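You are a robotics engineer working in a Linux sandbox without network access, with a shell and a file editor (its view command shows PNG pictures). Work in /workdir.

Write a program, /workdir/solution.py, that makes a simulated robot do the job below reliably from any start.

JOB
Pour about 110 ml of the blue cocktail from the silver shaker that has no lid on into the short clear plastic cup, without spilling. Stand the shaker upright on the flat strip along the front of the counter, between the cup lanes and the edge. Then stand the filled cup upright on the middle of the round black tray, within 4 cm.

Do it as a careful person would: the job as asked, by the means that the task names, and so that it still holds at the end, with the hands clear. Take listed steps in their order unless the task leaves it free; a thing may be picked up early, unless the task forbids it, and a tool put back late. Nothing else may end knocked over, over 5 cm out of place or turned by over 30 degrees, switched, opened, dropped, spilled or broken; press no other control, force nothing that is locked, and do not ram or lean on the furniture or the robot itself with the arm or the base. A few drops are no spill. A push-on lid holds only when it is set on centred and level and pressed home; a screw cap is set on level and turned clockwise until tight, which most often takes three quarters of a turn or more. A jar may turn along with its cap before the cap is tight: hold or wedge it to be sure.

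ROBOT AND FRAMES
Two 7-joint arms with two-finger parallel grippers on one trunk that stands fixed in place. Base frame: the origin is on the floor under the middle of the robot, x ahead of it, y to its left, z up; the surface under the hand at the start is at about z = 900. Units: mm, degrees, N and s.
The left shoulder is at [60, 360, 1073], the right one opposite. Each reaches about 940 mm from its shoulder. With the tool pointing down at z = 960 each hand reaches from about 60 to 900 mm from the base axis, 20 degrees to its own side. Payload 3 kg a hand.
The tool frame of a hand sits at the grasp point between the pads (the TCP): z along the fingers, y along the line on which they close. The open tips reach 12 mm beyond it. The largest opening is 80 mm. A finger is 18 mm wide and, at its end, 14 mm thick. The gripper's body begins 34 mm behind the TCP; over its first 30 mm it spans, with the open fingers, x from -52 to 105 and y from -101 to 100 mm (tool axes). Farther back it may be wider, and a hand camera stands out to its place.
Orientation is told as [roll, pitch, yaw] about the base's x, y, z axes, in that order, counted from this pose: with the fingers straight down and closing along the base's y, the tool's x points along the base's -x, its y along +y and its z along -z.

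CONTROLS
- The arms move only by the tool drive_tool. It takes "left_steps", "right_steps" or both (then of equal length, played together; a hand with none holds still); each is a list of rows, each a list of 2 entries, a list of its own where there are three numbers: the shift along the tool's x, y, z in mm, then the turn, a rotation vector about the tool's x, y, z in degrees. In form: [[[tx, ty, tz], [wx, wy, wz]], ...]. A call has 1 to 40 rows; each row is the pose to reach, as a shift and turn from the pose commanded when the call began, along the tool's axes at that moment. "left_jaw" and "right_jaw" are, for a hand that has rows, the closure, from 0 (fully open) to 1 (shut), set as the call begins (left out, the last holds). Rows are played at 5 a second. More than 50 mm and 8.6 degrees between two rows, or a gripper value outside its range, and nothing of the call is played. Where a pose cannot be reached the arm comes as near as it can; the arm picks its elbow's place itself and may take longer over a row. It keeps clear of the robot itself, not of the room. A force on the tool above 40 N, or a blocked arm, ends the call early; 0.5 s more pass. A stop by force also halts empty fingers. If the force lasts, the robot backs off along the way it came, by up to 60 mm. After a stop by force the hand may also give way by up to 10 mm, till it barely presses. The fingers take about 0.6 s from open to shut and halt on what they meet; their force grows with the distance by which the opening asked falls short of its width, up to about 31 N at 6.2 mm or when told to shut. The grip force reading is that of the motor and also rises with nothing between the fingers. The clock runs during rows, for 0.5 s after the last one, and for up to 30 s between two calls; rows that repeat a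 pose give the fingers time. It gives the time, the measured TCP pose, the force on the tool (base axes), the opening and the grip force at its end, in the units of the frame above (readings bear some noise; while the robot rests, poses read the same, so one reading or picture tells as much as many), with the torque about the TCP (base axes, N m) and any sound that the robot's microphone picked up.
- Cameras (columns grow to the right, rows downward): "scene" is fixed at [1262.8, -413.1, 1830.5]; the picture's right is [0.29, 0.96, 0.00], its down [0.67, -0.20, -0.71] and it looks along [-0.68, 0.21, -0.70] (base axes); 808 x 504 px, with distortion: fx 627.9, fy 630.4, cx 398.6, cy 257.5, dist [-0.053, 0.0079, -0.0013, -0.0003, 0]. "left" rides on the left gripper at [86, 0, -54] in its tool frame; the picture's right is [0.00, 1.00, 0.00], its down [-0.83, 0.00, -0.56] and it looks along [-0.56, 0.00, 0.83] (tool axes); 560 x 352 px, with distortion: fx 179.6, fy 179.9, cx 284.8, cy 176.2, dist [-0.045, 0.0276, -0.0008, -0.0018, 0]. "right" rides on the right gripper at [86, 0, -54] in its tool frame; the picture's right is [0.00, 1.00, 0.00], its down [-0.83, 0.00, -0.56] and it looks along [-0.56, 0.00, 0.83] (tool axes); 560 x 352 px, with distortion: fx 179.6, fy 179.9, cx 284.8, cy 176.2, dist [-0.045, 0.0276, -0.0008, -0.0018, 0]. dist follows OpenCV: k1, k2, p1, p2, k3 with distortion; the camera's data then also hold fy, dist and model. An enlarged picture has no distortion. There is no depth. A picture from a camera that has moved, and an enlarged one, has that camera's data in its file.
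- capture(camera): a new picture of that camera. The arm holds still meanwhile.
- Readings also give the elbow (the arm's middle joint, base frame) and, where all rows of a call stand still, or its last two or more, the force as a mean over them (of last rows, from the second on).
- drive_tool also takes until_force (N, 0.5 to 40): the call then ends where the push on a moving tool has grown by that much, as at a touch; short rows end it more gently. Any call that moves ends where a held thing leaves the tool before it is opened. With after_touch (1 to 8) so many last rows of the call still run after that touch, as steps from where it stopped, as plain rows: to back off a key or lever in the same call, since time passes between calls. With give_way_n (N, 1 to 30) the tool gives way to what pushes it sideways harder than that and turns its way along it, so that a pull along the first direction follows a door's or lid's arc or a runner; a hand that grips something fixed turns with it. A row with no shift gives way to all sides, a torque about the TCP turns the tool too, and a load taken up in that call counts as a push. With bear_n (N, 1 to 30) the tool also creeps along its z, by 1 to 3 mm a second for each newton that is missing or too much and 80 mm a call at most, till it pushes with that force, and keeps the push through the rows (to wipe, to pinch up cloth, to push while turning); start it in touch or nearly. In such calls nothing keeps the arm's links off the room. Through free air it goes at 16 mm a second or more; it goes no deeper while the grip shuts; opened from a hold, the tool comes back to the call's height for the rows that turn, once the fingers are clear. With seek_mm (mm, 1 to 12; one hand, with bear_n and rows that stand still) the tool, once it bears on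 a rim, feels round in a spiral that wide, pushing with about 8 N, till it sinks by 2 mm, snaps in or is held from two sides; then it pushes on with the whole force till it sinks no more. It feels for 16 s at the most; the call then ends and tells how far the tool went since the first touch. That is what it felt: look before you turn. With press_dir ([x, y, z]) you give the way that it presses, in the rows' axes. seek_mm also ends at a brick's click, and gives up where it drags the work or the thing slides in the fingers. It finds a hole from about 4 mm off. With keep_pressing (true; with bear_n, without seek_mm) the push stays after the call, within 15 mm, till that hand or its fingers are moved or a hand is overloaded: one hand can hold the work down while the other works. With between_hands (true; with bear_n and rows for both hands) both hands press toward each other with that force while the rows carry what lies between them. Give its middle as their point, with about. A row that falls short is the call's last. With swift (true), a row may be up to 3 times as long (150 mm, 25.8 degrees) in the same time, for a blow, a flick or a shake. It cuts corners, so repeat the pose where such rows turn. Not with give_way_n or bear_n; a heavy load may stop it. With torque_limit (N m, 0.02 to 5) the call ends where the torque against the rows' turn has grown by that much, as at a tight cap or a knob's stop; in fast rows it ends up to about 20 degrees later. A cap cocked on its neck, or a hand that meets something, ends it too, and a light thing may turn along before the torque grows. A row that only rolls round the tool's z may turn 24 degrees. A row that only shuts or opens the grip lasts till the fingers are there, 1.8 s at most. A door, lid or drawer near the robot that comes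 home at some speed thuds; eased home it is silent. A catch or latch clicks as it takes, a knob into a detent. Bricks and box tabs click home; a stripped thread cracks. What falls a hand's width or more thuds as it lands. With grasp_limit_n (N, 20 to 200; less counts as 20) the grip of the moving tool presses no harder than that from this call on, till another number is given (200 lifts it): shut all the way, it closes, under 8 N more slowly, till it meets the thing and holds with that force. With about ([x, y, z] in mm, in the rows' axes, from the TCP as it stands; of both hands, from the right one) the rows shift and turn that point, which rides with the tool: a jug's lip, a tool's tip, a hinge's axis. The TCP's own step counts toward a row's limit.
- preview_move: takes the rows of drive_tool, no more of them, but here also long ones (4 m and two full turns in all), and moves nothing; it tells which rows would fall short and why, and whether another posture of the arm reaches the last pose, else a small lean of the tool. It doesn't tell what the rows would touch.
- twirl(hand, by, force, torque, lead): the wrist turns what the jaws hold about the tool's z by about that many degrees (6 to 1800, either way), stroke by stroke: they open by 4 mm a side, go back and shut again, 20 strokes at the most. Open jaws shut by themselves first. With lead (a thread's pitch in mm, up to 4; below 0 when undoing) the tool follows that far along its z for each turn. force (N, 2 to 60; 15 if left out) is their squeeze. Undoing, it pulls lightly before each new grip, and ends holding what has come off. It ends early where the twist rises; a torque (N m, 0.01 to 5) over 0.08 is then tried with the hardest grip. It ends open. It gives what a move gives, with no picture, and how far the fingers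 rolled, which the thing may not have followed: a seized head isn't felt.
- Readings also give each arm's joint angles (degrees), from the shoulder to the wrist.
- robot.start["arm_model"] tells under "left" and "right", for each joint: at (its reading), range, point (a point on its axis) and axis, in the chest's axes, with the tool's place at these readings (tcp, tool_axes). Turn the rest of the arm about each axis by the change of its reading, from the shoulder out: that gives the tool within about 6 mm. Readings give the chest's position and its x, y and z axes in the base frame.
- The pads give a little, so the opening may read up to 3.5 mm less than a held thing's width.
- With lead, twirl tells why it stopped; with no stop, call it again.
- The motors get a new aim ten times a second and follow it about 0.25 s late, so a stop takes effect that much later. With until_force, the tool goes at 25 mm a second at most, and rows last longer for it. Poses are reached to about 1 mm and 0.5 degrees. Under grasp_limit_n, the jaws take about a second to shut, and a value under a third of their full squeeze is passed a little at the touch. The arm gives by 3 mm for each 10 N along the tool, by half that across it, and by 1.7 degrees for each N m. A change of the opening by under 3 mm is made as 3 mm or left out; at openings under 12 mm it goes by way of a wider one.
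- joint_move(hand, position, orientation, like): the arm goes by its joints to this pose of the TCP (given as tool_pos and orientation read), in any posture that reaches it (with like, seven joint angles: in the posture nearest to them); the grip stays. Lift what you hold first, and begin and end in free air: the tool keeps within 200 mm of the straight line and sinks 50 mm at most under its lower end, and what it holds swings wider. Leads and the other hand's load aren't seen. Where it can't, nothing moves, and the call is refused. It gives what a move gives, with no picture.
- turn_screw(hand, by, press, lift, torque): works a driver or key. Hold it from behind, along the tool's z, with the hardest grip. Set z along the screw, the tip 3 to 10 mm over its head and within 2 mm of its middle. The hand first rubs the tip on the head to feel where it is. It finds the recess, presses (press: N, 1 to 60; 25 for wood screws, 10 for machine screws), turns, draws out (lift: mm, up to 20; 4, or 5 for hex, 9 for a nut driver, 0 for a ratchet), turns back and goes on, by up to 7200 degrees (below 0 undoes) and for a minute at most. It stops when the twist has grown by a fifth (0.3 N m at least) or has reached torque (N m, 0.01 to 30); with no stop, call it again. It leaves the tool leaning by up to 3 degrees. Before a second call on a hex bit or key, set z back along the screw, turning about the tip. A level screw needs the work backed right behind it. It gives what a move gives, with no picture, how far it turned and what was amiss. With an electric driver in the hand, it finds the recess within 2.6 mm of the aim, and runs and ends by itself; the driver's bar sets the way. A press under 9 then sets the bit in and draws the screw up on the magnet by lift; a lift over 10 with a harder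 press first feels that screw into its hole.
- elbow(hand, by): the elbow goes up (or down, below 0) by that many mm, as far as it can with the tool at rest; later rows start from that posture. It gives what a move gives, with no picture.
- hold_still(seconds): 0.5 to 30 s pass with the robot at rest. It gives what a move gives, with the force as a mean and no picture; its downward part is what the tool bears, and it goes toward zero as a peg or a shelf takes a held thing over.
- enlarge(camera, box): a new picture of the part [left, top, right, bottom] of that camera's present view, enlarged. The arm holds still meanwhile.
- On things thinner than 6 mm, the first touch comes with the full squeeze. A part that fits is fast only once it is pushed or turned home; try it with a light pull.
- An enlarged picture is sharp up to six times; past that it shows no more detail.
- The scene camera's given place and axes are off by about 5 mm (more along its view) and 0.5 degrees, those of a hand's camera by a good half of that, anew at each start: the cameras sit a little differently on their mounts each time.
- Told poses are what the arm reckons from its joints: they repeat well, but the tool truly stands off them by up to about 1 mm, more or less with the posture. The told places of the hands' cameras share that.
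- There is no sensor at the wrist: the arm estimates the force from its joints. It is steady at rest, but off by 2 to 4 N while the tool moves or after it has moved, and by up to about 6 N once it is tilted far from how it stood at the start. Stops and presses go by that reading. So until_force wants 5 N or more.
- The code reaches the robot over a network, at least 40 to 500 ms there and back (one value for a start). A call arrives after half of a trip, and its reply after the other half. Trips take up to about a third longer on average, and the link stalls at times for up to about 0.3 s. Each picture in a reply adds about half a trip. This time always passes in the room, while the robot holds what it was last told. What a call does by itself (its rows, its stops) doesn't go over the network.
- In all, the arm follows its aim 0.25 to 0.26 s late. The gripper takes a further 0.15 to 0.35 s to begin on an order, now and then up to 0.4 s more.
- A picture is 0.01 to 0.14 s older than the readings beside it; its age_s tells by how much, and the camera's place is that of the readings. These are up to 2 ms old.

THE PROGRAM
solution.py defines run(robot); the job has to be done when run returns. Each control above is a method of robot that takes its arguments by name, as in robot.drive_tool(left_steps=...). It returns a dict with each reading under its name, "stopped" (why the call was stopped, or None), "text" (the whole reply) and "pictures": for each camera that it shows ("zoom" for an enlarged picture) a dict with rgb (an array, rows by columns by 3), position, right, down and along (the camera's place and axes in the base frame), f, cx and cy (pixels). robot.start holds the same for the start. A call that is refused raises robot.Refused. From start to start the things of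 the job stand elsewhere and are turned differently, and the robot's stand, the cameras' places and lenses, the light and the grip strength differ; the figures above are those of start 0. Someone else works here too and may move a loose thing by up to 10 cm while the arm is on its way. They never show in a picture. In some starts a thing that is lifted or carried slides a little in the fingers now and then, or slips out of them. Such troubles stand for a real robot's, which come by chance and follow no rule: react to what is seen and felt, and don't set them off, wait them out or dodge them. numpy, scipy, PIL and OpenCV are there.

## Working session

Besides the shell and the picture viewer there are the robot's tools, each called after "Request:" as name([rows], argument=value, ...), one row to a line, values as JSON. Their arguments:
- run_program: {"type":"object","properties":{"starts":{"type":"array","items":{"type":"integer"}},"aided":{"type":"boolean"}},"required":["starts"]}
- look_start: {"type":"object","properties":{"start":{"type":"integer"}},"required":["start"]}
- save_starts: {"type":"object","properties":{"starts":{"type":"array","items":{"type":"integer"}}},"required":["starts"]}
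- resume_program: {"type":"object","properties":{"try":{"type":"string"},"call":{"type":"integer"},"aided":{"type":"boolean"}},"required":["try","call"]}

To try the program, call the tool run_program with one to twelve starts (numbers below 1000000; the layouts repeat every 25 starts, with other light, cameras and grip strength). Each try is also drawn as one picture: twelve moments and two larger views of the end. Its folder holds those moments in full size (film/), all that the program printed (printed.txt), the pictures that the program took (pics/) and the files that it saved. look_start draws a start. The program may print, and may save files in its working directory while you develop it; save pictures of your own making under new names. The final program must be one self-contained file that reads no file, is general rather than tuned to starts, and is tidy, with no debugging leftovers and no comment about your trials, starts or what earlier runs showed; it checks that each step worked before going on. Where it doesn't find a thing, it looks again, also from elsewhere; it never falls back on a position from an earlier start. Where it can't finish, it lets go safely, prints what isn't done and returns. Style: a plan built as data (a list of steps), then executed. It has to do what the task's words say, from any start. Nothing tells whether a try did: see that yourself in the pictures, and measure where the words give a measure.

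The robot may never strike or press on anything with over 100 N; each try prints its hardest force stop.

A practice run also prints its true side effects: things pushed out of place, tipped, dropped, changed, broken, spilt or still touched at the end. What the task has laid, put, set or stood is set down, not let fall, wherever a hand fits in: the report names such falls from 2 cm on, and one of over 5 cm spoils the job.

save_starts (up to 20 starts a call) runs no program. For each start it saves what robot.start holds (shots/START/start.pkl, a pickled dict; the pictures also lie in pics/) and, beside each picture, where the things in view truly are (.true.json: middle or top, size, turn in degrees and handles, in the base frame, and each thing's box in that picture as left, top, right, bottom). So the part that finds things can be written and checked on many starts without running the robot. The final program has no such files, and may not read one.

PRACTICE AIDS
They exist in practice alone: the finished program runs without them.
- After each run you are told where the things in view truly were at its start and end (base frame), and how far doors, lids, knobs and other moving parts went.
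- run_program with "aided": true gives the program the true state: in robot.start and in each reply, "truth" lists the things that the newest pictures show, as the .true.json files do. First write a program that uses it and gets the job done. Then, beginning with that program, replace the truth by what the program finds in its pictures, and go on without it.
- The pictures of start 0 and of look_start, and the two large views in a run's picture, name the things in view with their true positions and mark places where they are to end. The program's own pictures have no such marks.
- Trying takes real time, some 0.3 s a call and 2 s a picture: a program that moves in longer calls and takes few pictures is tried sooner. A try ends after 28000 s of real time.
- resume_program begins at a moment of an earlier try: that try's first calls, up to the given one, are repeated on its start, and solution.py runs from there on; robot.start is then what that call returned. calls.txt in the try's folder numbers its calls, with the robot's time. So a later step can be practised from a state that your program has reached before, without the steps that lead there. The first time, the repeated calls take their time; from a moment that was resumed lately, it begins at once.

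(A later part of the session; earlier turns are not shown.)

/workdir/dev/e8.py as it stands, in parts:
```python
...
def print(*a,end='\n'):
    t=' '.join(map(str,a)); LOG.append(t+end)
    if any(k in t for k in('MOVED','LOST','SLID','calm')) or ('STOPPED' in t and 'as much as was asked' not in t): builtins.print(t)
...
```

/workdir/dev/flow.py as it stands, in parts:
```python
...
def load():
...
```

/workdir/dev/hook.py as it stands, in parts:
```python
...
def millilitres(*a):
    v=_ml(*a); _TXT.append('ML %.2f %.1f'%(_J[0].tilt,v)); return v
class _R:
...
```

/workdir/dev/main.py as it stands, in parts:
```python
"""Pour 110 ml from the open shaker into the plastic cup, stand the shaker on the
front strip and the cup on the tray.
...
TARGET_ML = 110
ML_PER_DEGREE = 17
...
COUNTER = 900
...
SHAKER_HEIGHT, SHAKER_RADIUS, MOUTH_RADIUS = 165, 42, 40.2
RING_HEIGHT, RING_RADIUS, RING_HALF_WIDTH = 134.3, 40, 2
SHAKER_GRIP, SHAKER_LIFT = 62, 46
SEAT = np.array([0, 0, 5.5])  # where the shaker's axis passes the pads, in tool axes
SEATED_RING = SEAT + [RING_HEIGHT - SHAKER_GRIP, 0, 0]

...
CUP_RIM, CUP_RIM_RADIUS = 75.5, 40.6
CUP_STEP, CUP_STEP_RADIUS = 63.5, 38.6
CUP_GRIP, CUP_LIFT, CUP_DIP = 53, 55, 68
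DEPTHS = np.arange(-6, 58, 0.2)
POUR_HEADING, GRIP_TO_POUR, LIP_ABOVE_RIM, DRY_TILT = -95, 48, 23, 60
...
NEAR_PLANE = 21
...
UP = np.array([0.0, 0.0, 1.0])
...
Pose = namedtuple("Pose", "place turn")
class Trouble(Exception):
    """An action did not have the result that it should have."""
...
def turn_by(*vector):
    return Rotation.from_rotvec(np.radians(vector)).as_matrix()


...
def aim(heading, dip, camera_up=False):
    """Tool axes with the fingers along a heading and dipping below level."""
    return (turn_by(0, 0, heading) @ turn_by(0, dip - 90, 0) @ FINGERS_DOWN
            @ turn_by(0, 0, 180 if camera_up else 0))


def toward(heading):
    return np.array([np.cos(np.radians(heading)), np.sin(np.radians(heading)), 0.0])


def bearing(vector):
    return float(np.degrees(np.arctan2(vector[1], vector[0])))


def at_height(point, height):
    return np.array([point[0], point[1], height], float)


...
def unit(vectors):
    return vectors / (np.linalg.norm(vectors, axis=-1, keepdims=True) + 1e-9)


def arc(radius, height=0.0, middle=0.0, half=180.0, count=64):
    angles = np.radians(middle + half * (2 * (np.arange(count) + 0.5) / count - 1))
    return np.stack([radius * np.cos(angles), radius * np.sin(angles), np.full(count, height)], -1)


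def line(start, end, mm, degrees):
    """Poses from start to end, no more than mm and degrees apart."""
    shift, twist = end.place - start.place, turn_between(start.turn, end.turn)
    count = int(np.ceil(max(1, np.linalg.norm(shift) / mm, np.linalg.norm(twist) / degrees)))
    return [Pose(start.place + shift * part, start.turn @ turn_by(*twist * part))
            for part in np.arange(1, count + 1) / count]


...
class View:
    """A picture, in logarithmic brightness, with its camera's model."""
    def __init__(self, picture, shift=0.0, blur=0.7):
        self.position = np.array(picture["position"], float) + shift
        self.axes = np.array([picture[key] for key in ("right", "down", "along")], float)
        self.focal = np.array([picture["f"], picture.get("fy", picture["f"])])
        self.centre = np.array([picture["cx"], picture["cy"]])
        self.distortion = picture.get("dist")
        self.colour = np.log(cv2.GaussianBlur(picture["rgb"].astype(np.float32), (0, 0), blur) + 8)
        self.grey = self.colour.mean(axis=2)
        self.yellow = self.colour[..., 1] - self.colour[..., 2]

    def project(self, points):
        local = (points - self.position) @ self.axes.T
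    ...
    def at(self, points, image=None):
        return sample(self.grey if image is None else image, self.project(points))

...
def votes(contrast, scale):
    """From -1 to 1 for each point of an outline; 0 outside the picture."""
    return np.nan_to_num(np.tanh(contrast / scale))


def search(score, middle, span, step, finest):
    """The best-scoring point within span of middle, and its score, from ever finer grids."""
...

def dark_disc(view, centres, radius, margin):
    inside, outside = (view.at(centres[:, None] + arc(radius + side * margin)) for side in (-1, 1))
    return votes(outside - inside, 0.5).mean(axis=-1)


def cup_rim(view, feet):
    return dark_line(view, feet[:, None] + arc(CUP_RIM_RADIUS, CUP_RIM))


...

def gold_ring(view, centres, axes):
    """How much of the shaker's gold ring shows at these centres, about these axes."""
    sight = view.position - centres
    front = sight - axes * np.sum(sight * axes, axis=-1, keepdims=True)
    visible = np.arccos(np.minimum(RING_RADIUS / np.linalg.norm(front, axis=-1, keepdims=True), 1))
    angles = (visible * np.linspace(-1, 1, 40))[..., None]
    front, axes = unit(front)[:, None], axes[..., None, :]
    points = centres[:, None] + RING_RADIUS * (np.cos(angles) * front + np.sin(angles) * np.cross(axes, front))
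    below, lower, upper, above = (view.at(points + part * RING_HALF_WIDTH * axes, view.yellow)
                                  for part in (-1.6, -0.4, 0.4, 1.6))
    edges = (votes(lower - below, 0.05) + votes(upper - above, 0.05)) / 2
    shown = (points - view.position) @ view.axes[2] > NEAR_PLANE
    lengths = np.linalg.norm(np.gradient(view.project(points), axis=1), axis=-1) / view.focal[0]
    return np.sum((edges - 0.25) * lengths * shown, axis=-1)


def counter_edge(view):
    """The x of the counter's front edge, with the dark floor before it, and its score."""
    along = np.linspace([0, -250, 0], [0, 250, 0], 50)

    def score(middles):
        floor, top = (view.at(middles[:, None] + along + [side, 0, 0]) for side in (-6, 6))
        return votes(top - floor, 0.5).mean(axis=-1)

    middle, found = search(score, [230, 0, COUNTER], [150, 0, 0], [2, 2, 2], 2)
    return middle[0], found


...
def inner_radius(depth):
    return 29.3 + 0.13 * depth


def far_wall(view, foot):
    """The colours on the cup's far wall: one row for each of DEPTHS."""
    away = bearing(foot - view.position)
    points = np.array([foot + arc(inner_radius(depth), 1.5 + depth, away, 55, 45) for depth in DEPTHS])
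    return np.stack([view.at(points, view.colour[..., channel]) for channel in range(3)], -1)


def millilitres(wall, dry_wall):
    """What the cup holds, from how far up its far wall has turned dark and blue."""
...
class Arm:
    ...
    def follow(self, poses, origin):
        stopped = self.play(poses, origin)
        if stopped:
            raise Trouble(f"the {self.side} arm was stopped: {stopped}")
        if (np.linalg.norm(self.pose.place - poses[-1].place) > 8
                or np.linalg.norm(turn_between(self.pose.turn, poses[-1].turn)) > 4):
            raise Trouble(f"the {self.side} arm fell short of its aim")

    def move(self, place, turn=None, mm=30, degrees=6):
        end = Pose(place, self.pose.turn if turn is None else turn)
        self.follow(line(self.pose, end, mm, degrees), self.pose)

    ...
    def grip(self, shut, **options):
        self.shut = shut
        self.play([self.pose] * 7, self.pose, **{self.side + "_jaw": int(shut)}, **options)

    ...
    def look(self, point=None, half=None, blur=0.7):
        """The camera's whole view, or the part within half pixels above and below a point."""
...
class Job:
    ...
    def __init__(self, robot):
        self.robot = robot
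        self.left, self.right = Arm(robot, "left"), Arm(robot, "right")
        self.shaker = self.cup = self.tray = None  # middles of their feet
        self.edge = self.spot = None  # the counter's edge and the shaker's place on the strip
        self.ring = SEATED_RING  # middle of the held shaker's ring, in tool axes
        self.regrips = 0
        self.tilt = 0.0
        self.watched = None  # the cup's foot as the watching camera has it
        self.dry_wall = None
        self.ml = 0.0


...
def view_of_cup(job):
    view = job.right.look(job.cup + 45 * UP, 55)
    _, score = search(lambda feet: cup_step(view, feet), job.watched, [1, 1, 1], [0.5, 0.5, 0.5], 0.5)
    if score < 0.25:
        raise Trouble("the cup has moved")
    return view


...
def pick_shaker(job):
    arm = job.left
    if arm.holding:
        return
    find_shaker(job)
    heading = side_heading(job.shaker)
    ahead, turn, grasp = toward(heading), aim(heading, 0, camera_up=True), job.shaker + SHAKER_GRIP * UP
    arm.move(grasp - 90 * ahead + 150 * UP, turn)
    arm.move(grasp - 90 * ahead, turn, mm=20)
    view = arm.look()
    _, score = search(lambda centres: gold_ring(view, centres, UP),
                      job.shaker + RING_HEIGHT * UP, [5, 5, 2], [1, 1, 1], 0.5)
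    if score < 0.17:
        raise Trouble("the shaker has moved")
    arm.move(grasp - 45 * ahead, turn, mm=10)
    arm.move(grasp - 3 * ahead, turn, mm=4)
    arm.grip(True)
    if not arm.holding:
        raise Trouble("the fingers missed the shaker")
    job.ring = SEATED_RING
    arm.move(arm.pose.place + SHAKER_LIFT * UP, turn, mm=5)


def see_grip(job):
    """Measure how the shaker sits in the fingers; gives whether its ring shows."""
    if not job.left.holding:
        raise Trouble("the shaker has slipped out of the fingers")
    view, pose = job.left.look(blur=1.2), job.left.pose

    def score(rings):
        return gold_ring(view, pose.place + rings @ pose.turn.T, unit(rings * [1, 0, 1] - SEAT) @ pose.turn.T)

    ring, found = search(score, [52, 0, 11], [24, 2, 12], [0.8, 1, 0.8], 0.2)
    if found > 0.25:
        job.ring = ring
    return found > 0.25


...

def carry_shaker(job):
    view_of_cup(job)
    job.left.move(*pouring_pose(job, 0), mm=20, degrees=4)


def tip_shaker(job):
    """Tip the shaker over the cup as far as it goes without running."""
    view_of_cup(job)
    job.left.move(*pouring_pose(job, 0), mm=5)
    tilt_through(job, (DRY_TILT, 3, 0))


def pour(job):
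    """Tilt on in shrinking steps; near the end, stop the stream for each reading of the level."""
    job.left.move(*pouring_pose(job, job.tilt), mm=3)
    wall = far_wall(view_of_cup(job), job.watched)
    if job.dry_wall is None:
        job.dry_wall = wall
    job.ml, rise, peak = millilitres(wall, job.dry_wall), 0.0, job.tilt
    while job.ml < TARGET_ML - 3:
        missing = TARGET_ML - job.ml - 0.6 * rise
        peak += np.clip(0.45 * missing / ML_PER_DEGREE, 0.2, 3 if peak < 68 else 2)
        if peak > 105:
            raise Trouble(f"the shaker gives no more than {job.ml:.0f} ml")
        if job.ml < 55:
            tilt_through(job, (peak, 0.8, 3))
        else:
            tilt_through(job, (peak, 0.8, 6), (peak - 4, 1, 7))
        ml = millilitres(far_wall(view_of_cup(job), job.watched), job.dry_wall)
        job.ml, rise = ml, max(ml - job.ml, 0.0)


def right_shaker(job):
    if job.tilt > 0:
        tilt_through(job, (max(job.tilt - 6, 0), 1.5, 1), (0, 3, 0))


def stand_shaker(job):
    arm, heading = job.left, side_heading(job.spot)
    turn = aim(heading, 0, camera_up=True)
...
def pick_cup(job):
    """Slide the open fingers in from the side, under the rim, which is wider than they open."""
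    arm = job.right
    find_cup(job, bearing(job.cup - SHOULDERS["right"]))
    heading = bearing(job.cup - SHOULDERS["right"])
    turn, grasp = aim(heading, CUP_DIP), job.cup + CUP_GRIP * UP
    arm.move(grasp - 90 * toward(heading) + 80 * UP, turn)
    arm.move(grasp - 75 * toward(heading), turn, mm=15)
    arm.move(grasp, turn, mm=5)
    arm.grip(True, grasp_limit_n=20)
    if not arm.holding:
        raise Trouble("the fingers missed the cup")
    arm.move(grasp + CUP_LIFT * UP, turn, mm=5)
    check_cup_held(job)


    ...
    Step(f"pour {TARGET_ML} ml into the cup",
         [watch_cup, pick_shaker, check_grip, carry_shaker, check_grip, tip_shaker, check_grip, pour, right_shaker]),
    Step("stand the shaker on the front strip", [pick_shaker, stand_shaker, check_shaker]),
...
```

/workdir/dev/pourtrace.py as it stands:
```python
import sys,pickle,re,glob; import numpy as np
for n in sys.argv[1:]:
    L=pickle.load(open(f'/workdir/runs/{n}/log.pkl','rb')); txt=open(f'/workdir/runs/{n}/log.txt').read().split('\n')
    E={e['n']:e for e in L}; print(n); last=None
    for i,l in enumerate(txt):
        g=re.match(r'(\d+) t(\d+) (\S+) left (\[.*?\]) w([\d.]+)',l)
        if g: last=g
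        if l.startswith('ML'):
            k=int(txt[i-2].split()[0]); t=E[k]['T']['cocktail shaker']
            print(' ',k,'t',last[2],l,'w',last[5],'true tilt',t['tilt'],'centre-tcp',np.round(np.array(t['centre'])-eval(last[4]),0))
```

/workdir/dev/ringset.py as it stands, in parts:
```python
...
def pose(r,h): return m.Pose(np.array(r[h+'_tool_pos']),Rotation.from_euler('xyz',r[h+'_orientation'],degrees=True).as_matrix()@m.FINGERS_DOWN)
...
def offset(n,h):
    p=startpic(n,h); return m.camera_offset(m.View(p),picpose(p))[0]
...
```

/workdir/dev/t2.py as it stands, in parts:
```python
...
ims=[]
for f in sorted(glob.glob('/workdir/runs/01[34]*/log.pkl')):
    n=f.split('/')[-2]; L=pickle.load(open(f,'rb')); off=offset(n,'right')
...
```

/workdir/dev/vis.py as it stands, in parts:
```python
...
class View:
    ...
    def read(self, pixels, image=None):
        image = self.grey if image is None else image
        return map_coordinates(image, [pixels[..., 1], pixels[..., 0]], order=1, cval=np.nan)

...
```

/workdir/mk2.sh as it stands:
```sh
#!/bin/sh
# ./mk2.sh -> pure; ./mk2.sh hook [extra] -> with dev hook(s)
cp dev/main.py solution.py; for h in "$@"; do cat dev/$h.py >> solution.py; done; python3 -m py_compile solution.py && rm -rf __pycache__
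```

View /workdir/pics/a.png

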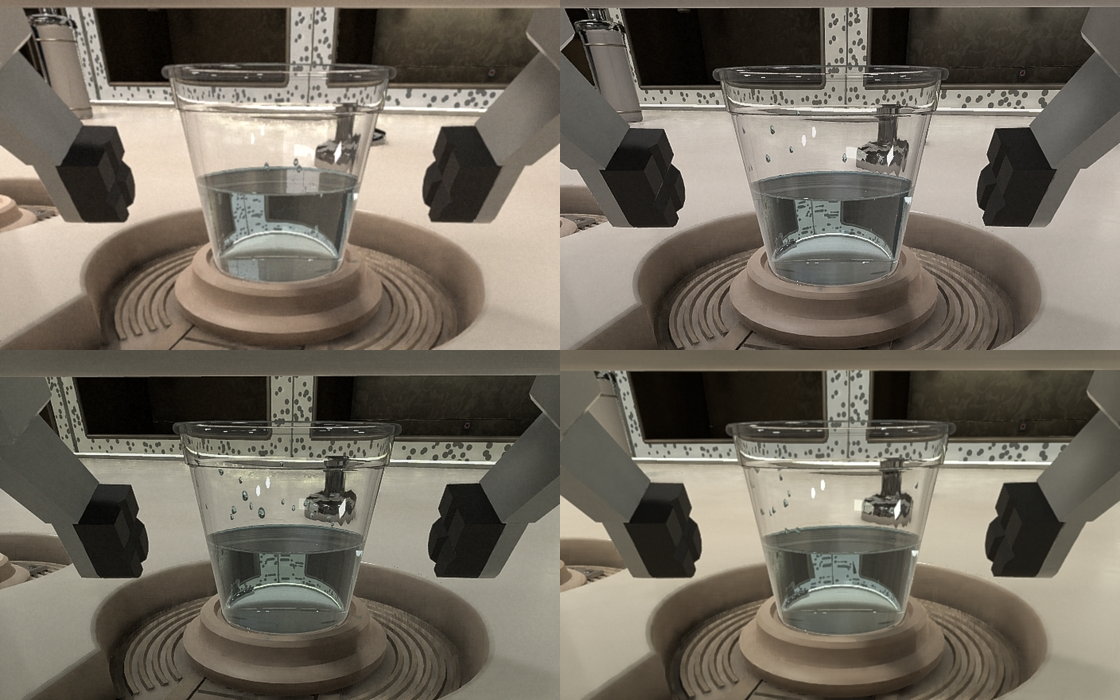

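```bash
cd /workdir/dev && cat > t3.py <<'E'
import pickle,glob,numpy as np, main as m
from main import *
from ringset import picpose,offset,pose
def cocktail(view, feet):
    teal=view.colour[...,1]-view.colour[...,0]
    depths=np.tile(np.linspace(8,24,9),2)[:,None]
    sides=np.repeat([1,-1],9)[:,None]*toward(bearing(feet[0]-view.position)+90)
    inside,outside=(view.at(feet[:,None]+depths*UP+sides*(inner_radius(depths)+mg),teal) for mg in(-3,6))
    return votes(inside-outside,0.1).mean(-1)
for f in sorted(glob.glob('/workdir/runs/01[34]*/log.pkl')):
    n=f.split('/')[-2]; L=pickle.load(open(f,'rb')); off=offset(n,'right')
    for e in L:
        if e['tag']!='cup_pre': continue
        hp=pose(e['r'],'right'); v=View(e['pic'],hp.turn@off); c=np.array(e['T']['plastic cup']['centre'])-[0,0,37.7]
        sc=lambda o:search(lambda f:cocktail(v,f),c+o,[2,2,0],[1,1,1],1)[1]
        print(n,'%.2f |'%sc([0,0,0]),np.round([sc(o) for o in([20,7,0],[40,14,0],[-20,-7,0],[-4,12,0],[4,-12,0],[-8,25,0],[60,40,0],[0,80,0])],2))
E
python3 t3.py
```

```text
013_start1 0.85 | [ 0.82  0.54  0.61  0.17  0.34  0.08  0.14 -0.19]
013_start10 0.87 | [ 0.38 -0.01  0.62  0.13  0.25  0.14  0.21  0.04]
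013_start11 0.76 | [0.39 0.19 0.6  0.18 0.15 0.17 0.15 0.15]
013_start12 0.82 | [0.41 0.16 0.65 0.17 0.19 0.18 0.22 0.09]
013_start2 0.90 | [0.49 0.08 0.56 0.12 0.24 0.17 0.22 0.08]
013_start3 0.76 | [ 0.38  0.31  0.69  0.27  0.11 -0.    0.07  0.17]
013_start4 0.79 | [ 0.33  0.66  0.63  0.38  0.13 -0.    0.18  0.2 ]
013_start6 0.67 | [ 0.29  0.59  0.63  0.26  0.16  0.01 -0.    0.22]
013_start7 0.82 | [0.3  0.62 0.65 0.33 0.1  0.02 0.05 0.17]
013_start9 0.86 | [ 0.42  0.59  0.56  0.09  0.4   0.04  0.18 -0.33]
014_start13 0.78 | [0.35 0.03 0.58 0.17 0.22 0.19 0.22 0.08]
014_start14 0.84 | [ 0.44 -0.06  0.59  0.14  0.32  0.11  0.16  0.14]
014_start17 0.78 | [0.32 0.06 0.67 0.13 0.21 0.2  0.27 0.12]
014_start19 0.84 | [ 0.46  0.11  0.61  0.17  0.27  0.19  0.26 -0.06]
014_start20 0.80 | [ 0.37  0.22  0.57  0.12  0.29  0.12  0.25 -0.1 ]
014_start21 0.88 | [0.49 0.18 0.56 0.19 0.17 0.13 0.18 0.06]
014_start22 0.88 | [0.38 0.1  0.54 0.16 0.16 0.16 0.36 0.07]
014_start23 0.77 | [0.41 0.07 0.41 0.2  0.17 0.   0.11 0.11]
014_start24 0.75 | [0.41 0.22 0.61 0.2  0.13 0.2  0.26 0.16]
014_start41 0.83 | [0.39 0.23 0.69 0.23 0.15 0.17 0.19 0.09]
```

```bash
cd /workdir && cp dev/main.py dev/main_v1.py && python3 - <<'E'
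s=open('dev/main.py').read()
def rep(a,b,n=1):
    global s
    assert s.count(a)==n,(a,s.count(a)); s=s.replace(a,b)
def cut(a,b,new):
    global s
    i=s.index(a); j=s.index(b,i); s=s[:i]+new+s[j:]
rep("SEATED_RING = SEAT + [RING_HEIGHT - SHAKER_GRIP, 0, 0]","SEATED_MOUTH = SEAT + [SHAKER_HEIGHT - SHAKER_GRIP, 0, 0]")
rep("CUP_GRIP, CUP_LIFT, CUP_DIP = 53, 55, 68","CUP_GRIP, CUP_LIFT, CUP_DIP = 53, 46, 68")
rep("        self.yellow = self.colour[..., 1] - self.colour[..., 2]\n","        self.yellow = self.colour[..., 1] - self.colour[..., 2]\n        self.teal = self.colour[..., 1] - self.colour[..., 0]\n")
cut("def dark_disc(","def cup_rim(",'''def dark_disc(view, centres, radius, margin, spokes=arc(1)):
    inside, outside = (view.at(centres[:, None] + (radius + side * margin) * spokes) for side in (-1, 1))
    return votes(outside - inside, 0.5).mean(axis=-1)


def held_mouth(view, hand, mouths):
    """How well the held shaker's dark mouth shows at these places (tool axes)."""
    sideways = np.array([0, 1, 0])
    spokes = arc(1)[:, :1] * sideways + arc(1)[:, 1:2] * np.cross(unit(mouths - SEAT), sideways)[:, None]
    return dark_disc(view, hand.place + mouths @ hand.turn.T, MOUTH_RADIUS, 1.2, spokes @ hand.turn.T)


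''')
cut("def gold_ring(","def counter_edge(",'''def cocktail(view, feet):
    """How well the liquid's left and right ends show in a cup at these places."""
    depths = np.tile(np.linspace(8, 24, 9), 2)[:, None]
    sides = np.repeat([1, -1], 9)[:, None] * toward(bearing(feet[0] - view.position) + 90)
    inside, outside = (view.at(feet[:, None] + depths * UP + (inner_radius(depths) + margin) * sides, view.teal)
                       for margin in (-3, 6))
    return votes(inside - outside, 0.1).mean(axis=-1)


def gold_ring(view, centres):
    """How much of the upright shaker's gold ring shows at these centres."""
    front = (view.position - centres) * [1, 1, 0]
    visible = np.arccos(np.minimum(RING_RADIUS / np.linalg.norm(front, axis=-1, keepdims=True), 1))
    angles = (visible * np.linspace(-1, 1, 40))[..., None]
    front = unit(front)[:, None]
    points = centres[:, None] + RING_RADIUS * (np.cos(angles) * front + np.sin(angles) * np.cross(UP, front))
    below, lower, upper, above = (view.at(points + part * RING_HALF_WIDTH * UP, view.yellow)
                                  for part in (-1.6, -0.4, 0.4, 1.6))
    edges = (votes(lower - below, 0.05) + votes(upper - above, 0.05)) / 2
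    shown = (points - view.position) @ view.axes[2] > NEAR_PLANE
    lengths = np.linalg.norm(np.gradient(view.project(points), axis=1), axis=-1) / view.focal[0]
    return np.sum((edges - 0.25) * lengths * shown, axis=-1)


''')
rep("""        self.ring = SEATED_RING  # middle of the held shaker's ring, in tool axes
        self.regrips = 0
        self.tilt = 0.0
""","""        self.mouth = SEATED_MOUTH  # middle of the held shaker's mouth, in tool axes
        self.regrips = 0
        self.tilt = self.peak = 0.0  # the shaker's tilt now, and the most so far
""")
rep("gold_ring(view, centres, UP),\n                      job.shaker + RING_HEIGHT * UP,","gold_ring(view, centres),\n                      job.shaker + RING_HEIGHT * UP,")
rep("    job.ring = SEATED_RING\n","    job.mouth = SEATED_MOUTH\n")
cut("def see_grip(","def carry_shaker(",'''def check_shaker_held(job):
    if not job.left.holding:
        raise Trouble("the shaker has slipped out of the fingers")


def check_grip(job):
    """See how far the upright shaker has slid down; the poses allow for a little, more wants a new grip."""
    check_shaker_held(job)
    view, hand = job.left.look(blur=1.2), job.left.pose
    ring, score = search(lambda rings: gold_ring(view, hand.place + rings @ hand.turn.T),
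                         SEAT + [42, 0, 0], [34, 2, 2.5], [0.8, 1, 0.8], 0.2)
    if score > 0.1:
        job.mouth = SEAT + [ring[0] + SHAKER_HEIGHT - RING_HEIGHT, 0, 0]
    if job.regrips < 2 and (score < 0.1 or job.mouth[0] < SEATED_MOUTH[0] - 14):
        job.regrips += 1
        raise Trouble("the shaker has slid in the fingers")


def see_mouth(job):
    """Measure with the watching camera how the tilted shaker lies in the fingers."""
    check_shaker_held(job)
    hand = job.left.pose
    view = job.right.look(hand.place + hand.turn @ job.mouth, 75)
    mouth, score = search(lambda mouths: held_mouth(view, hand, mouths), job.mouth, [36, 0, 27], [1.5, 1.5, 1.5], 0.1)
    if score < 0.55:
        raise Trouble("the shaker's mouth is not to be seen")
    job.mouth = mouth


def pouring_pose(job, tilt):
    """The hand's pose with the shaker tilted: its foot stays off the counter and its lip comes over the cup."""
    frame = turn_by(0, 0, POUR_HEADING) @ turn_by(0, tilt, 0)
    lean = np.degrees(np.arctan2(job.mouth[2] - SEAT[2], job.mouth[0]))
    turn = frame @ aim(GRIP_TO_POUR, -lean, camera_up=True)
    height = max(job.cup[2] + CUP_RIM + LIP_ABOVE_RIM,
                 COUNTER + SHAKER_LIFT + SHAKER_HEIGHT * np.cos(np.radians(tilt)))
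    lip = at_height(job.cup, height) - (12 + 70 * max(0, 1 - tilt / 45)) * toward(POUR_HEADING)
    return Pose(lip - SHAKER_RADIUS * frame[:, 0] - turn @ job.mouth, turn)


def tilt_through(job, *legs):
    """Each leg is (tilt, degrees a row, rows of rest at its end); a new slide is made up for first."""
    arm, tilts = job.left, [job.tilt]
    for end, pace, rest in legs:
        count = int(np.ceil(abs(end - tilts[-1]) / pace))
        tilts += list(np.linspace(tilts[-1], end, count + 1)[1:]) + [end] * rest
    poses = [pouring_pose(job, tilt) for tilt in tilts]
    try:
        arm.follow(line(arm.commanded, poses[0], 5, 2.5)[:-1] + poses[1:], arm.commanded)
    finally:
        job.tilt = float(np.degrees(np.arccos(arm.pose.turn[2] @ unit(job.mouth - SEAT) * 0.999999)))
    job.tilt = tilts[-1]


''')
cut("def tip_shaker(","def right_shaker(",'''def tip_shaker(job):
    """Tip the shaker over the cup as far as it goes without running."""
    view_of_cup(job)
    tilt_through(job, (DRY_TILT, 3, 0))
    job.peak = max(DRY_TILT, job.peak - 2)


def pour(job):
    """Tilt on in shrinking steps; near the end, pour in doses and let the level settle for each reading."""
    wall = far_wall(view_of_cup(job), job.watched)
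    if job.ml < 1:
        job.dry_wall = wall
    job.ml, rise = millilitres(wall, job.dry_wall), 0.0
    running = False
    while job.ml < TARGET_ML - 4:
        see_mouth(job)
        missing = (TARGET_ML - job.ml) / ML_PER_DEGREE
        if running:
            step = 0.45 * (missing - 0.6 * rise / ML_PER_DEGREE)
        else:
            step = max(0.7 * missing, 0.25 if rise > 1 else 0.45)
        job.peak += min(step, 3 if job.peak < 68 else 2)
        if job.peak > 105:
            raise Trouble(f"the shaker gives no more than {job.ml:.0f} ml")
        running = job.ml < 55
        if running:
            tilt_through(job, (job.peak, 0.8, 3))
        else:
            tilt_through(job, (max(job.peak - 1.5, job.tilt), 1.5, 0), (job.peak, 0.8, 5), (job.peak - 6, 1.5, 6))
        ml = millilitres(far_wall(view_of_cup(job), job.watched), job.dry_wall)
        job.ml, rise = ml, max(ml - job.ml, 0.0)


''')
rep("""    see_grip(job)
    arm.lower(grasp[2] + SEATED_RING[0] - job.ring[0], grasp[2] - 8)
""","""    check_shaker_held(job)
    arm.lower(grasp[2] + SEATED_MOUTH[0] - job.mouth[0], grasp[2] - 8)
""")
rep("""    arm.move(grasp, turn, mm=5)
    arm.grip(True, grasp_limit_n=20)
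""","""    view = arm.look(job.cup + 35 * UP, 80)
    _, score = search(lambda feet: cocktail(view, feet), job.cup, [3, 3, 0], [1, 1, 1], 1)
    if score < 0.4:
        raise Trouble("the filled cup is not before the fingers")
    arm.move(grasp, turn, mm=5)
    arm.grip(True, grasp_limit_n=20)
""")
rep("tip_shaker, check_grip, pour, right_shaker]","tip_shaker, pour, right_shaker]")
open('dev/main.py','w').write(s)
E
cd dev && python3 - <<'E'
import main as m, numpy as np, types
for mouth in ([103,0,5.5],[108,0,19],[80,0,-5]):
    job=types.SimpleNamespace(cup=np.array([833,-74,895.]),mouth=np.array(mouth,float))
    p=m.pouring_pose(job,80); ax=p.turn@m.unit(job.mouth-m.SEAT); print(p.place.round(),np.degrees(np.arccos(ax[2])),m.bearing(ax),(p.place+p.turn@job.mouth).round())
E
```

```text
[ 840.   47. 1021.] 80.00000000009808 -95.0 [ 835.  -55. 1035.]
[ 840.   54. 1019.] 80.00000000009283 -95.0 [ 835.  -55. 1035.]
[ 838.   25. 1025.] 80.00000000012521 -95.0 [ 835.  -55. 1035.]
```

```bash
cd /workdir && python3 - <<'E'
s=open('dev/main.py').read()
a="job.tilt = float(np.degrees(np.arccos(arm.pose.turn[2] @ unit(job.mouth - SEAT) * 0.999999)))"
assert a in s
s=s.replace(a,"job.tilt = float(np.degrees(np.arccos(min(arm.pose.turn[2] @ unit(job.mouth - SEAT), 1))))")
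open('dev/main.py','w').write(s)
h=open('dev/hook.py').read()
h=h.replace("_J[0].tilt,v","_J[0].peak,v")
open('dev/hook.py','w').write(h)
E
./mk2.sh hook
```

```text
(no output)
```

Request:
run_program(starts=[103,105,110,111,112,114,115,116], aided=true)

```text
start 103: the program ran to its end; ended at 137 s after 87 calls; force stops 0; side effects: none; picture: runs/019_start103/film.png
truly, at the start (base frame, mm): cocktail shaker middle [399.0, -44.0, 983.0], turned -117.0 degrees; plastic cup middle [833.0, -123.0, 933.0], turned -90.0 degrees; counter front strip top [310.0, 250.0, 900.0], turned -90.0 degrees; round tray middle [416.0, -480.0, 912.0], turned -75.0 degrees; fourth cup carrier middle [820.0, 110.0, 886.0], slid to 0.0 (shut 0.0, open 319.0); third cup carrier middle [818.0, 342.0, 886.0], slid to 0.0 (shut 0.0, open 318.0)
truly, at the end (base frame, mm): cocktail shaker middle [306.0, 23.0, 983.0], turned -134.0 degrees; plastic cup middle [415.0, -477.0, 942.0], turned -25.0 degrees; counter front strip top [310.0, 250.0, 900.0], turned -90.0 degrees; round tray middle [416.0, -480.0, 912.0], turned -75.0 degrees
truly, parts that move: fourth cup carrier slides from 0 (shut) to 319 (open) mm: 0 at the start, 0 to 0 on the way, 0 at the end; third cup carrier slides from 0 (shut) to 318 (open) mm: 0 at the start, 0 to 0 on the way, 0 at the end; fifth cup carrier slides from 0 (shut) to 335 (open) mm: 0 at the start, 0 to 0 on the way, 0 at the end; sixth cup carrier slides from 0 (shut) to 377 (open) mm: 0 at the start, 0 to 0 on the way, 0 at the end
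Done, with 109 ml in the cup.
80.82:56.3 81.35:82.6 82.48:95.6 83.07:104.8 83.32:109.1

start 105: the program ran to its end; ended at 132 s after 87 calls; force stops 0; side effects: none; picture: runs/019_start105/film.png
truly, at the start (base frame, mm): cocktail shaker middle [382.0, -11.0, 983.0], turned 129.0 degrees; plastic cup middle [883.0, -123.0, 933.0], turned -90.0 degrees; counter front strip top [360.0, 250.0, 900.0], turned -90.0 degrees; round tray middle [417.0, -452.0, 912.0], turned -145.0 degrees
truly, at the end (base frame, mm): cocktail shaker middle [355.0, 18.0, 983.0], turned 128.0 degrees; plastic cup middle [420.0, -452.0, 942.0], turned -20.0 degrees; counter front strip top [360.0, 250.0, 900.0], turned -90.0 degrees; round tray middle [417.0, -452.0, 912.0], turned -145.0 degrees
truly, parts that move: fifth cup carrier slides from 0 (shut) to 335 (open) mm: 0 at the start, 0 to 0 on the way, 0 at the end; fourth cup carrier slides from 0 (shut) to 319 (open) mm: 0 at the start, 0 to 0 on the way, 0 at the end; sixth cup carrier slides from 0 (shut) to 377 (open) mm: 0 at the start, 0 to 0 on the way, 0 at the end; third cup carrier slides from 0 (shut) to 318 (open) mm: 0 at the start, 0 to 0 on the way, 0 at the end
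Done, with 113 ml in the cup.
78.82:29.4 80.49:58.2 81.40:82.6 82.53:97.0 83.07:104.8 83.32:112.7

start 110: the program ran to its end; ended at 185 s after 114 calls; force stops 0; side effects: none; picture: runs/019_start110/film.png
truly, at the start (base frame, mm): cocktail shaker middle [436.0, -20.0, 983.0], turned 30.0 degrees; plastic cup middle [833.0, -73.0, 933.0], turned -90.0 degrees; round tray middle [341.0, -427.0, 912.0], turned -92.0 degrees; fourth cup carrier middle [820.0, 160.0, 886.0], slid to 0.0 (shut 0.0, open 319.0)
truly, at the end (base frame, mm): cocktail shaker middle [304.0, 15.0, 983.0], turned 13.0 degrees; plastic cup middle [344.0, -424.0, 942.0], turned 7.0 degrees; counter front strip top [310.0, 300.0, 900.0], turned -90.0 degrees; round tray middle [341.0, -427.0, 912.0], turned -92.0 degrees
truly, parts that move: fourth cup carrier slides from 0 (shut) to 319 (open) mm: 0 at the start, 0 to 0 on the way, 0 at the end; fifth cup carrier slides from 0 (shut) to 335 (open) mm: 0 at the start, 0 to 0 on the way, 0 at the end; sixth cup carrier slides from 0 (shut) to 377 (open) mm: 0 at the start, 0 to 0 on the way, 0 at the end; third cup carrier slides from 0 (shut) to 318 (open) mm: 0 at the start, 0 to 0 on the way, 0 at the end
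While trying to pour 110 ml into the cup: the shaker has slid in the fingers.
Done, with 110 ml in the cup.
80.82:17.8 82.82:50.0 83.90:68.6 84.70:93.5 85.38:98.4 85.85:104.1 86.10:109.8

start 111: the program ran to its end; ended at 177 s after 108 calls; force stops 0; side effects: none; picture: runs/019_start111/film.png
truly, at the start (base frame, mm): cocktail shaker middle [311.0, 11.0, 983.0], turned 34.0 degrees; plastic cup middle [833.0, -74.0, 933.0], turned -90.0 degrees; round tray middle [405.0, -402.0, 912.0], turned 54.0 degrees; fourth cup carrier middle [820.0, 160.0, 886.0], slid to 0.0 (shut 0.0, open 319.0)
truly, at the end (base frame, mm): cocktail shaker middle [304.0, 13.0, 983.0], turned 38.0 degrees; plastic cup middle [408.0, -402.0, 942.0], turned -17.0 degrees; counter front strip top [310.0, 300.0, 900.0], turned -90.0 degrees; round tray middle [405.0, -402.0, 912.0], turned 54.0 degrees
truly, parts that move: fourth cup carrier slides from 0 (shut) to 319 (open) mm: 0 at the start, 0 to 0 on the way, 0 at the end; fifth cup carrier slides from 0 (shut) to 335 (open) mm: 0 at the start, 0 to 0 on the way, 0 at the end; sixth cup carrier slides from 0 (shut) to 377 (open) mm: 0 at the start, 0 to 0 on the way, 0 at the end; third cup carrier slides from 0 (shut) to 318 (open) mm: 0 at the start, 0 to 0 on the way, 0 at the end
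Done, with 111 ml in the cup.
78.82:25.3 80.67:48.1 81.94:71.9 82.57:88.7 83.45:95.6 84.04:99.1 84.49:98.4 84.96:98.4 85.44:99.1 85.89:100.5 86.28:102.7 86.58:104.1 86.83:111.3

start 112: the program ran to its end; ended at 136 s after 87 calls; force stops 0; side effects: none; picture: runs/019_start112/film.png
truly, at the start (base frame, mm): cocktail shaker middle [289.0, -43.0, 983.0], turned 97.0 degrees; plastic cup middle [833.0, -74.0, 933.0], turned -90.0 degrees; counter front strip top [310.0, 300.0, 900.0], turned -90.0 degrees; round tray middle [386.0, -451.0, 912.0], turned 123.0 degrees
truly, at the end (base frame, mm): cocktail shaker middle [304.0, 21.0, 983.0], turned 93.0 degrees; plastic cup middle [388.0, -452.0, 942.0], turned 4.0 degrees; counter front strip top [310.0, 300.0, 900.0], turned -90.0 degrees; round tray middle [386.0, -451.0, 912.0], turned 123.0 degrees
truly, parts that move: fifth cup carrier slides from 0 (shut) to 335 (open) mm: 0 at the start, 0 to 0 on the way, 0 at the end; sixth cup carrier slides from 0 (shut) to 377 (open) mm: 0 at the start, 0 to 0 on the way, 0 at the end; fourth cup carrier slides from 0 (shut) to 319 (open) mm: 0 at the start, 0 to 0 on the way, 0 at the end; third cup carrier slides from 0 (shut) to 318 (open) mm: 0 at the start, 0 to 0 on the way, 0 at the end
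Done, with 108 ml in the cup.
78.82:17.8 80.82:54.4 81.71:71.2 82.47:97.0 83.01:103.4 83.28:107.7

start 114: the program ran to its end; ended at 126 s after 84 calls; force stops 0; side effects: none; picture: runs/019_start114/film.png
truly, at the start (base frame, mm): cocktail shaker middle [403.0, 54.0, 983.0], turned -55.0 degrees; plastic cup middle [833.0, -24.0, 933.0], turned -90.0 degrees; counter front strip top [310.0, 350.0, 900.0], turned -90.0 degrees; round tray middle [375.0, -357.0, 912.0], turned -41.0 degrees
truly, at the end (base frame, mm): cocktail shaker middle [305.0, 20.0, 983.0], turned -78.0 degrees; plastic cup middle [375.0, -363.0, 942.0], turned 16.0 degrees; counter front strip top [310.0, 350.0, 900.0], turned -90.0 degrees; round tray middle [375.0, -357.0, 912.0], turned -41.0 degrees
truly, parts that move: fifth cup carrier slides from 0 (shut) to 335 (open) mm: 0 at the start, 0 to 0 on the way, 0 at the end; sixth cup carrier slides from 0 (shut) to 377 (open) mm: 0 at the start, 0 to 0 on the way, 0 at the end; fourth cup carrier slides from 0 (shut) to 319 (open) mm: 0 at the start, 0 to 0 on the way, 0 at the end; third cup carrier slides from 0 (shut) to 318 (open) mm: 0 at the start, 0 to 0 on the way, 0 at the end
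Done, with 107 ml in the cup.
76.82:0.5 78.82:39.5 80.07:66.6 80.79:93.5 81.47:103.4 81.74:106.9

start 115: the program ran to its end; ended at 173 s after 108 calls; force stops 0; side effects: none; picture: runs/019_start115/film.png
truly, at the start (base frame, mm): cocktail shaker middle [245.0, 64.0, 983.0], turned 114.0 degrees; plastic cup middle [833.0, -24.0, 933.0], turned -90.0 degrees; counter front strip top [310.0, 350.0, 900.0], turned -90.0 degrees; round tray middle [404.0, -398.0, 912.0], turned 57.0 degrees; fourth cup carrier middle [820.0, 210.0, 886.0], slid to 0.0 (shut 0.0, open 319.0); third cup carrier middle [819.0, 441.0, 886.0], slid to 0.0 (shut 0.0, open 318.0)
truly, at the end (base frame, mm): cocktail shaker middle [303.0, 14.0, 983.0], turned 141.0 degrees; plastic cup middle [405.0, -391.0, 942.0], turned -19.0 degrees; counter front strip top [310.0, 350.0, 900.0], turned -90.0 degrees; round tray middle [404.0, -398.0, 912.0], turned 57.0 degrees
truly, parts that move: fourth cup carrier slides from 0 (shut) to 319 (open) mm: 0 at the start, 0 to 0 on the way, 0 at the end; third cup carrier slides from 0 (shut) to 318 (open) mm: 0 at the start, 0 to 0 on the way, 0 at the end; fifth cup carrier slides from 0 (shut) to 335 (open) mm: 0 at the start, 0 to 0 on the way, 0 at the end; sixth cup carrier slides from 0 (shut) to 377 (open) mm: 0 at the start, 0 to 0 on the way, 0 at the end
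While trying to pour 110 ml into the cup: the shaker has slid in the fingers.
Done, with 107 ml in the cup.
78.82:14.4 80.82:53.8 81.69:72.5 82.38:92.2 83.11:101.3 83.47:106.9

start 116: the program ran to its end; ended at 140 s after 84 calls; force stops 0; side effects: none; picture: runs/019_start116/film.png
truly, at the start (base frame, mm): cocktail shaker middle [360.0, 8.0, 983.0], turned -72.0 degrees; plastic cup middle [833.0, -74.0, 933.0], turned -90.0 degrees; counter front strip top [310.0, 300.0, 900.0], turned -90.0 degrees; round tray middle [412.0, -413.0, 912.0], turned -64.0 degrees; fourth cup carrier middle [820.0, 160.0, 886.0], slid to 0.0 (shut 0.0, open 319.0)
truly, at the end (base frame, mm): cocktail shaker middle [312.0, 18.0, 983.0], turned -89.0 degrees; plastic cup middle [417.0, -409.0, 942.0], turned -15.0 degrees; counter front strip top [310.0, 300.0, 900.0], turned -90.0 degrees; round tray middle [412.0, -413.0, 912.0], turned -64.0 degrees
truly, parts that move: fourth cup carrier slides from 0 (shut) to 319 (open) mm: 0 at the start, 0 to 0 on the way, 0 at the end; fifth cup carrier slides from 0 (shut) to 335 (open) mm: 0 at the start, 0 to 0 on the way, 0 at the end; sixth cup carrier slides from 0 (shut) to 377 (open) mm: 0 at the start, 0 to 0 on the way, 0 at the end; third cup carrier slides from 0 (shut) to 318 (open) mm: 0 at the start, 0 to 0 on the way, 0 at the end
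Done, with 108 ml in the cup.
76.82:12.1 78.82:45.7 79.99:63.4 80.95:90.1 81.77:100.5 82.16:107.7
```

```bash
cd /workdir && for s in 103 105 110 111 112 114 115 116; do echo == $s; grep -h -E "^  .*(see_mouth|check_grip|pick_cup |pick_shaker |check_cup )" runs/019_start$s/log.txt | sed -E 's/^ +//; s/pour\/see_mouth /M/; s/check_grip /G/; s/ +/ /g' | tr '\n' ';'; echo; done; sed -i 's/k=int(txt\[i-2\]/k=int(txt[i-2]/' dev/pourtrace.py; python3 dev/pourtrace.py 019_start111 | tail -16
```

```text
== 103
pick_shaker [ 398.8 -45.2 1035.3] 0.41;G[70.9 0. 6.9] 0.21;G[69.7 2. 6.8] 0.24;M[104.9 0. 4.4] 0.80;M[104.1 0. 4.2] 0.91;M[104.3 0. 3.5] 0.93;M[104.2 0. 3.6] 0.95;M[104. 0. 3.4] 0.96;M[104.1 0. 3.2] 0.98;M[104.2 0. 3. ] 0.97;M[104.1 0. 3.8] 0.92;M[104.2 0. 3.7] 0.93;M[104.1 0. 3.5] 0.94;M[104.2 0. 3.2] 0.97;M[103.9 0. 3.2] 0.97;M[104.2 0. 3.1] 0.98;pick_cup [ 830.4 -126.3 894.7] 0.85;check_cup [ 415.5 -479. 980. ] 0.50;
== 105
pick_shaker [ 382.5 -6.5 1035.8] 0.37;G[73.4 0.5 4.5] 1.13;G[73.3 0.8 4.5] 1.13;M[102.5 0. 3.2] 0.88;M[102.3 0. 2.9] 0.92;M[102.3 0. 2.9] 0.92;M[102.3 0. 2.6] 0.95;M[102.6 0. 2.6] 0.97;M[102.5 0. 2.4] 0.98;M[102.1 0. 2.6] 0.95;M[102.1 0. 2.8] 0.95;M[101.9 0. 3.3] 0.94;M[101.9 0. 3.3] 0.94;M[102.5 0. 2.6] 0.98;M[101.9 0. 2.7] 0.97;M[102.2 0. 2.2] 0.98;pick_cup [ 880.6 -126.2 894.9] 0.77;check_cup [ 420.5 -453.8 980. ] 0.52;
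== 110
pick_shaker [ 436.2 -22.8 1034.3] 0.32;G[45.9 -0.1 5.5] 0.65;pick_shaker [ 308.8 23. 1034.8] 0.31;G[73. 0.6 5.5] 1.02;G[72.9 0.9 5.3] 1.06;M[104.6 0. 5.8] 0.73;M[104.3 0. 5.4] 0.92;M[106.7 0. 8.4] 0.92;M[107. 0. 8.4] 0.91;M[107. 0. 7.8] 0.92;M[107.1 0. 7.5] 0.96;M[107.2 0. 7.4] 0.98;M[107.1 0. 7.1] 0.97;M[107.2 0. 7.6] 0.96;M[107.3 0. 7.8] 0.96;M[107.6 0. 7.5] 0.97;M[107.7 0. 7.2] 0.98;M[107.3 0. 7.5] 0.98;M[107.1 0. 7.5] 0.98;M[107.3 0. 7.4] 0.98;pick_cup [833.9 -76.4 895.1] 0.85;check_cup [ 347. -424.8 980. ] 0.45;
== 111
pick_shaker [ 309.2 6.5 1034.3] 0.33;G[74.3 -0.4 3.4] 1.07;G[74. 0.5 4.6] 1.07;M[103.9 0. 3. ] 0.87;M[103.8 0. 3.4] 0.92;M[104. 0. 2.7] 0.92;M[104. 0. 2.6] 0.93;M[104. 0. 2.4] 0.94;M[104.1 0. 2.6] 0.97;M[104.2 0. 2.1] 0.97;M[103.4 0. 2.8] 0.93;M[103.5 0. 3.1] 0.95;M[103.3 0. 2.9] 0.93;M[103.1 0. 3.2] 0.94;M[104.1 0. 1.7] 0.95;M[104.7 0. 5.3] 0.97;M[105.8 0. 10.9] 0.85;M[105.8 0. 11.3] 0.91;M[106. 0. 11.] 0.92;M[106.2 0. 10.9] 0.91;M[106. 0. 11.] 0.91;M[106. 0. 11.1] 0.93;M[106.1 0. 11.2] 0.89;pick_cup [831.2 -76.1 895.9] 0.90;check_cup [ 409.5 -404.5 980. ] 0.53;
== 112
pick_shaker [ 289.5 -42.5 1034.3] 0.32;G[72. -0.1 4.6] 1.15;G[72.6 0.4 4.9] 1.09;M[102.6 0. 5.4] 0.89;M[102.4 0. 5.8] 0.94;M[102.1 0. 5.3] 0.94;M[102.6 0. 5.3] 0.94;M[102.6 0. 4.8] 0.95;M[102.2 0. 4.8] 0.96;M[102.3 0. 4.5] 0.97;M[102.2 0. 5.4] 0.91;M[101.9 0. 5.7] 0.92;M[101.8 0. 5.5] 0.91;M[102.6 0. 4.1] 0.92;M[102.4 0. 4.8] 0.96;M[102.6 0. 4.8] 0.96;pick_cup [833.5 -76.2 893.2] 0.87;check_cup [ 390. -454.2 980. ] 0.42;
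== 114
pick_shaker [ 402.2 51.2 1034.3] 0.37;G[73.9 1.2 4.4] 1.22;G[73.2 1. 4.3] 1.15;M[104.1 0. 5.2] 0.92;M[103.6 0. 4.9] 0.94;M[104. 0. 4.6] 0.96;M[104.1 0. 4.6] 0.96;M[104.1 0. 4.2] 0.97;M[104.2 0. 3.7] 0.98;M[104. 0. 3.9] 0.96;M[103.9 0. 4.5] 0.94;M[103.8 0. 4. ] 0.95;M[103.7 0. 4.3] 0.96;M[103.9 0. 3.9] 0.96;M[103.7 0. 4.2] 0.97;pick_cup [832.6 -24.2 894.8] 0.80;check_cup [ 376.8 -363.5 980. ] 0.45;
== 115
pick_shaker [ 249. 67.5 1036.3] 0.33;G[50.1 1.2 5.1] 0.64;pick_shaker [ 312. 29. 1036.8] 0.28;G[74.2 0.1 4.2] 0.89;G[73.8 1.2 8.3] 0.81;M[103.5 0. 8.1] 0.92;M[103.7 0. 8.4] 0.92;M[103.8 0. 8.1] 0.90;M[103.7 0. 8.2] 0.89;M[103.4 0. 8.2] 0.89;M[103.8 0. 7.5] 0.96;M[103.7 0. 7.7] 0.96;M[103.5 0. 7.7] 0.93;M[103.4 0. 8.2] 0.92;M[103.1 0. 8.2] 0.92;M[103.7 0. 7.8] 0.95;M[103.6 0. 7.7] 0.96;M[103.6 0. 7.5] 0.96;pick_cup [835.3 -25. 895.2] 0.83;check_cup [ 406. -392. 980.] 0.41;
== 116
pick_shaker [ 365. 15. 1035.8] 0.38;G[73.9 -0.4 5.6] 1.15;G[73.8 0.2 5.4] 1.15;M[104.4 0. 4.7] 0.93;M[103.8 0. 4.5] 0.94;M[103.7 0. 4.3] 0.95;M[103.9 0. 3.8] 0.95;M[103.7 0. 3.6] 0.96;M[104.1 0. 3.4] 0.97;M[104.1 0. 3.3] 0.95;M[104. 0. 3.7] 0.94;M[103.8 0. 3.9] 0.95;M[103.7 0. 3.7] 0.96;M[104. 0. 3.3] 0.96;M[103.6 0. 3.3] 0.97;pick_cup [835.8 -75.1 895.8] 0.84;check_cup [ 417.8 -411.2 980. ] 0.47;
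  39 t 52 ML 72.82 0.0 w 77.1 true tilt 74 centre-tcp [  2. -22.   3.]
  42 t 54 ML 74.82 0.0 w 77.1 true tilt 76 centre-tcp [  2. -21.   2.]
  45 t 56 ML 76.82 0.0 w 77.1 true tilt 78 centre-tcp [  2. -21.   1.]
  48 t 59 ML 78.82 25.3 w 77.1 true tilt 80 centre-tcp [  2. -21.   0.]
  51 t 61 ML 80.67 48.1 w 77.1 true tilt 81 centre-tcp [  2. -21.  -0.]
  54 t 63 ML 81.94 71.9 w 77.1 true tilt 83 centre-tcp [  2. -21.  -1.]
  57 t 68 ML 82.57 88.7 w 77.1 true tilt 78 centre-tcp [  2. -21.   2.]
  60 t 73 ML 83.45 95.6 w 76.2 true tilt 79 centre-tcp [  4. -22.  -1.]
  63 t 78 ML 84.04 99.1 w 75.8 true tilt 78 centre-tcp [  6. -24.  -3.]
  66 t 84 ML 84.49 98.4 w 75.8 true tilt 77 centre-tcp [  6. -25.  -3.]
  69 t 89 ML 84.96 98.4 w 75.8 true tilt 77 centre-tcp [  6. -25.  -2.]
  72 t 94 ML 85.44 99.1 w 75.8 true tilt 78 centre-tcp [  6. -25.  -3.]
  75 t 100 ML 85.89 100.5 w 75.8 true tilt 78 centre-tcp [  5. -25.  -4.]
  78 t 105 ML 86.28 102.7 w 75.8 true tilt 79 centre-tcp [  6. -25.  -4.]
  81 t 110 ML 86.58 104.1 w 75.8 true tilt 79 centre-tcp [  6. -26.  -3.]
  84 t 116 ML 86.83 111.3 w 75.5 true tilt 80 centre-tcp [  8. -28.  -6.]
```

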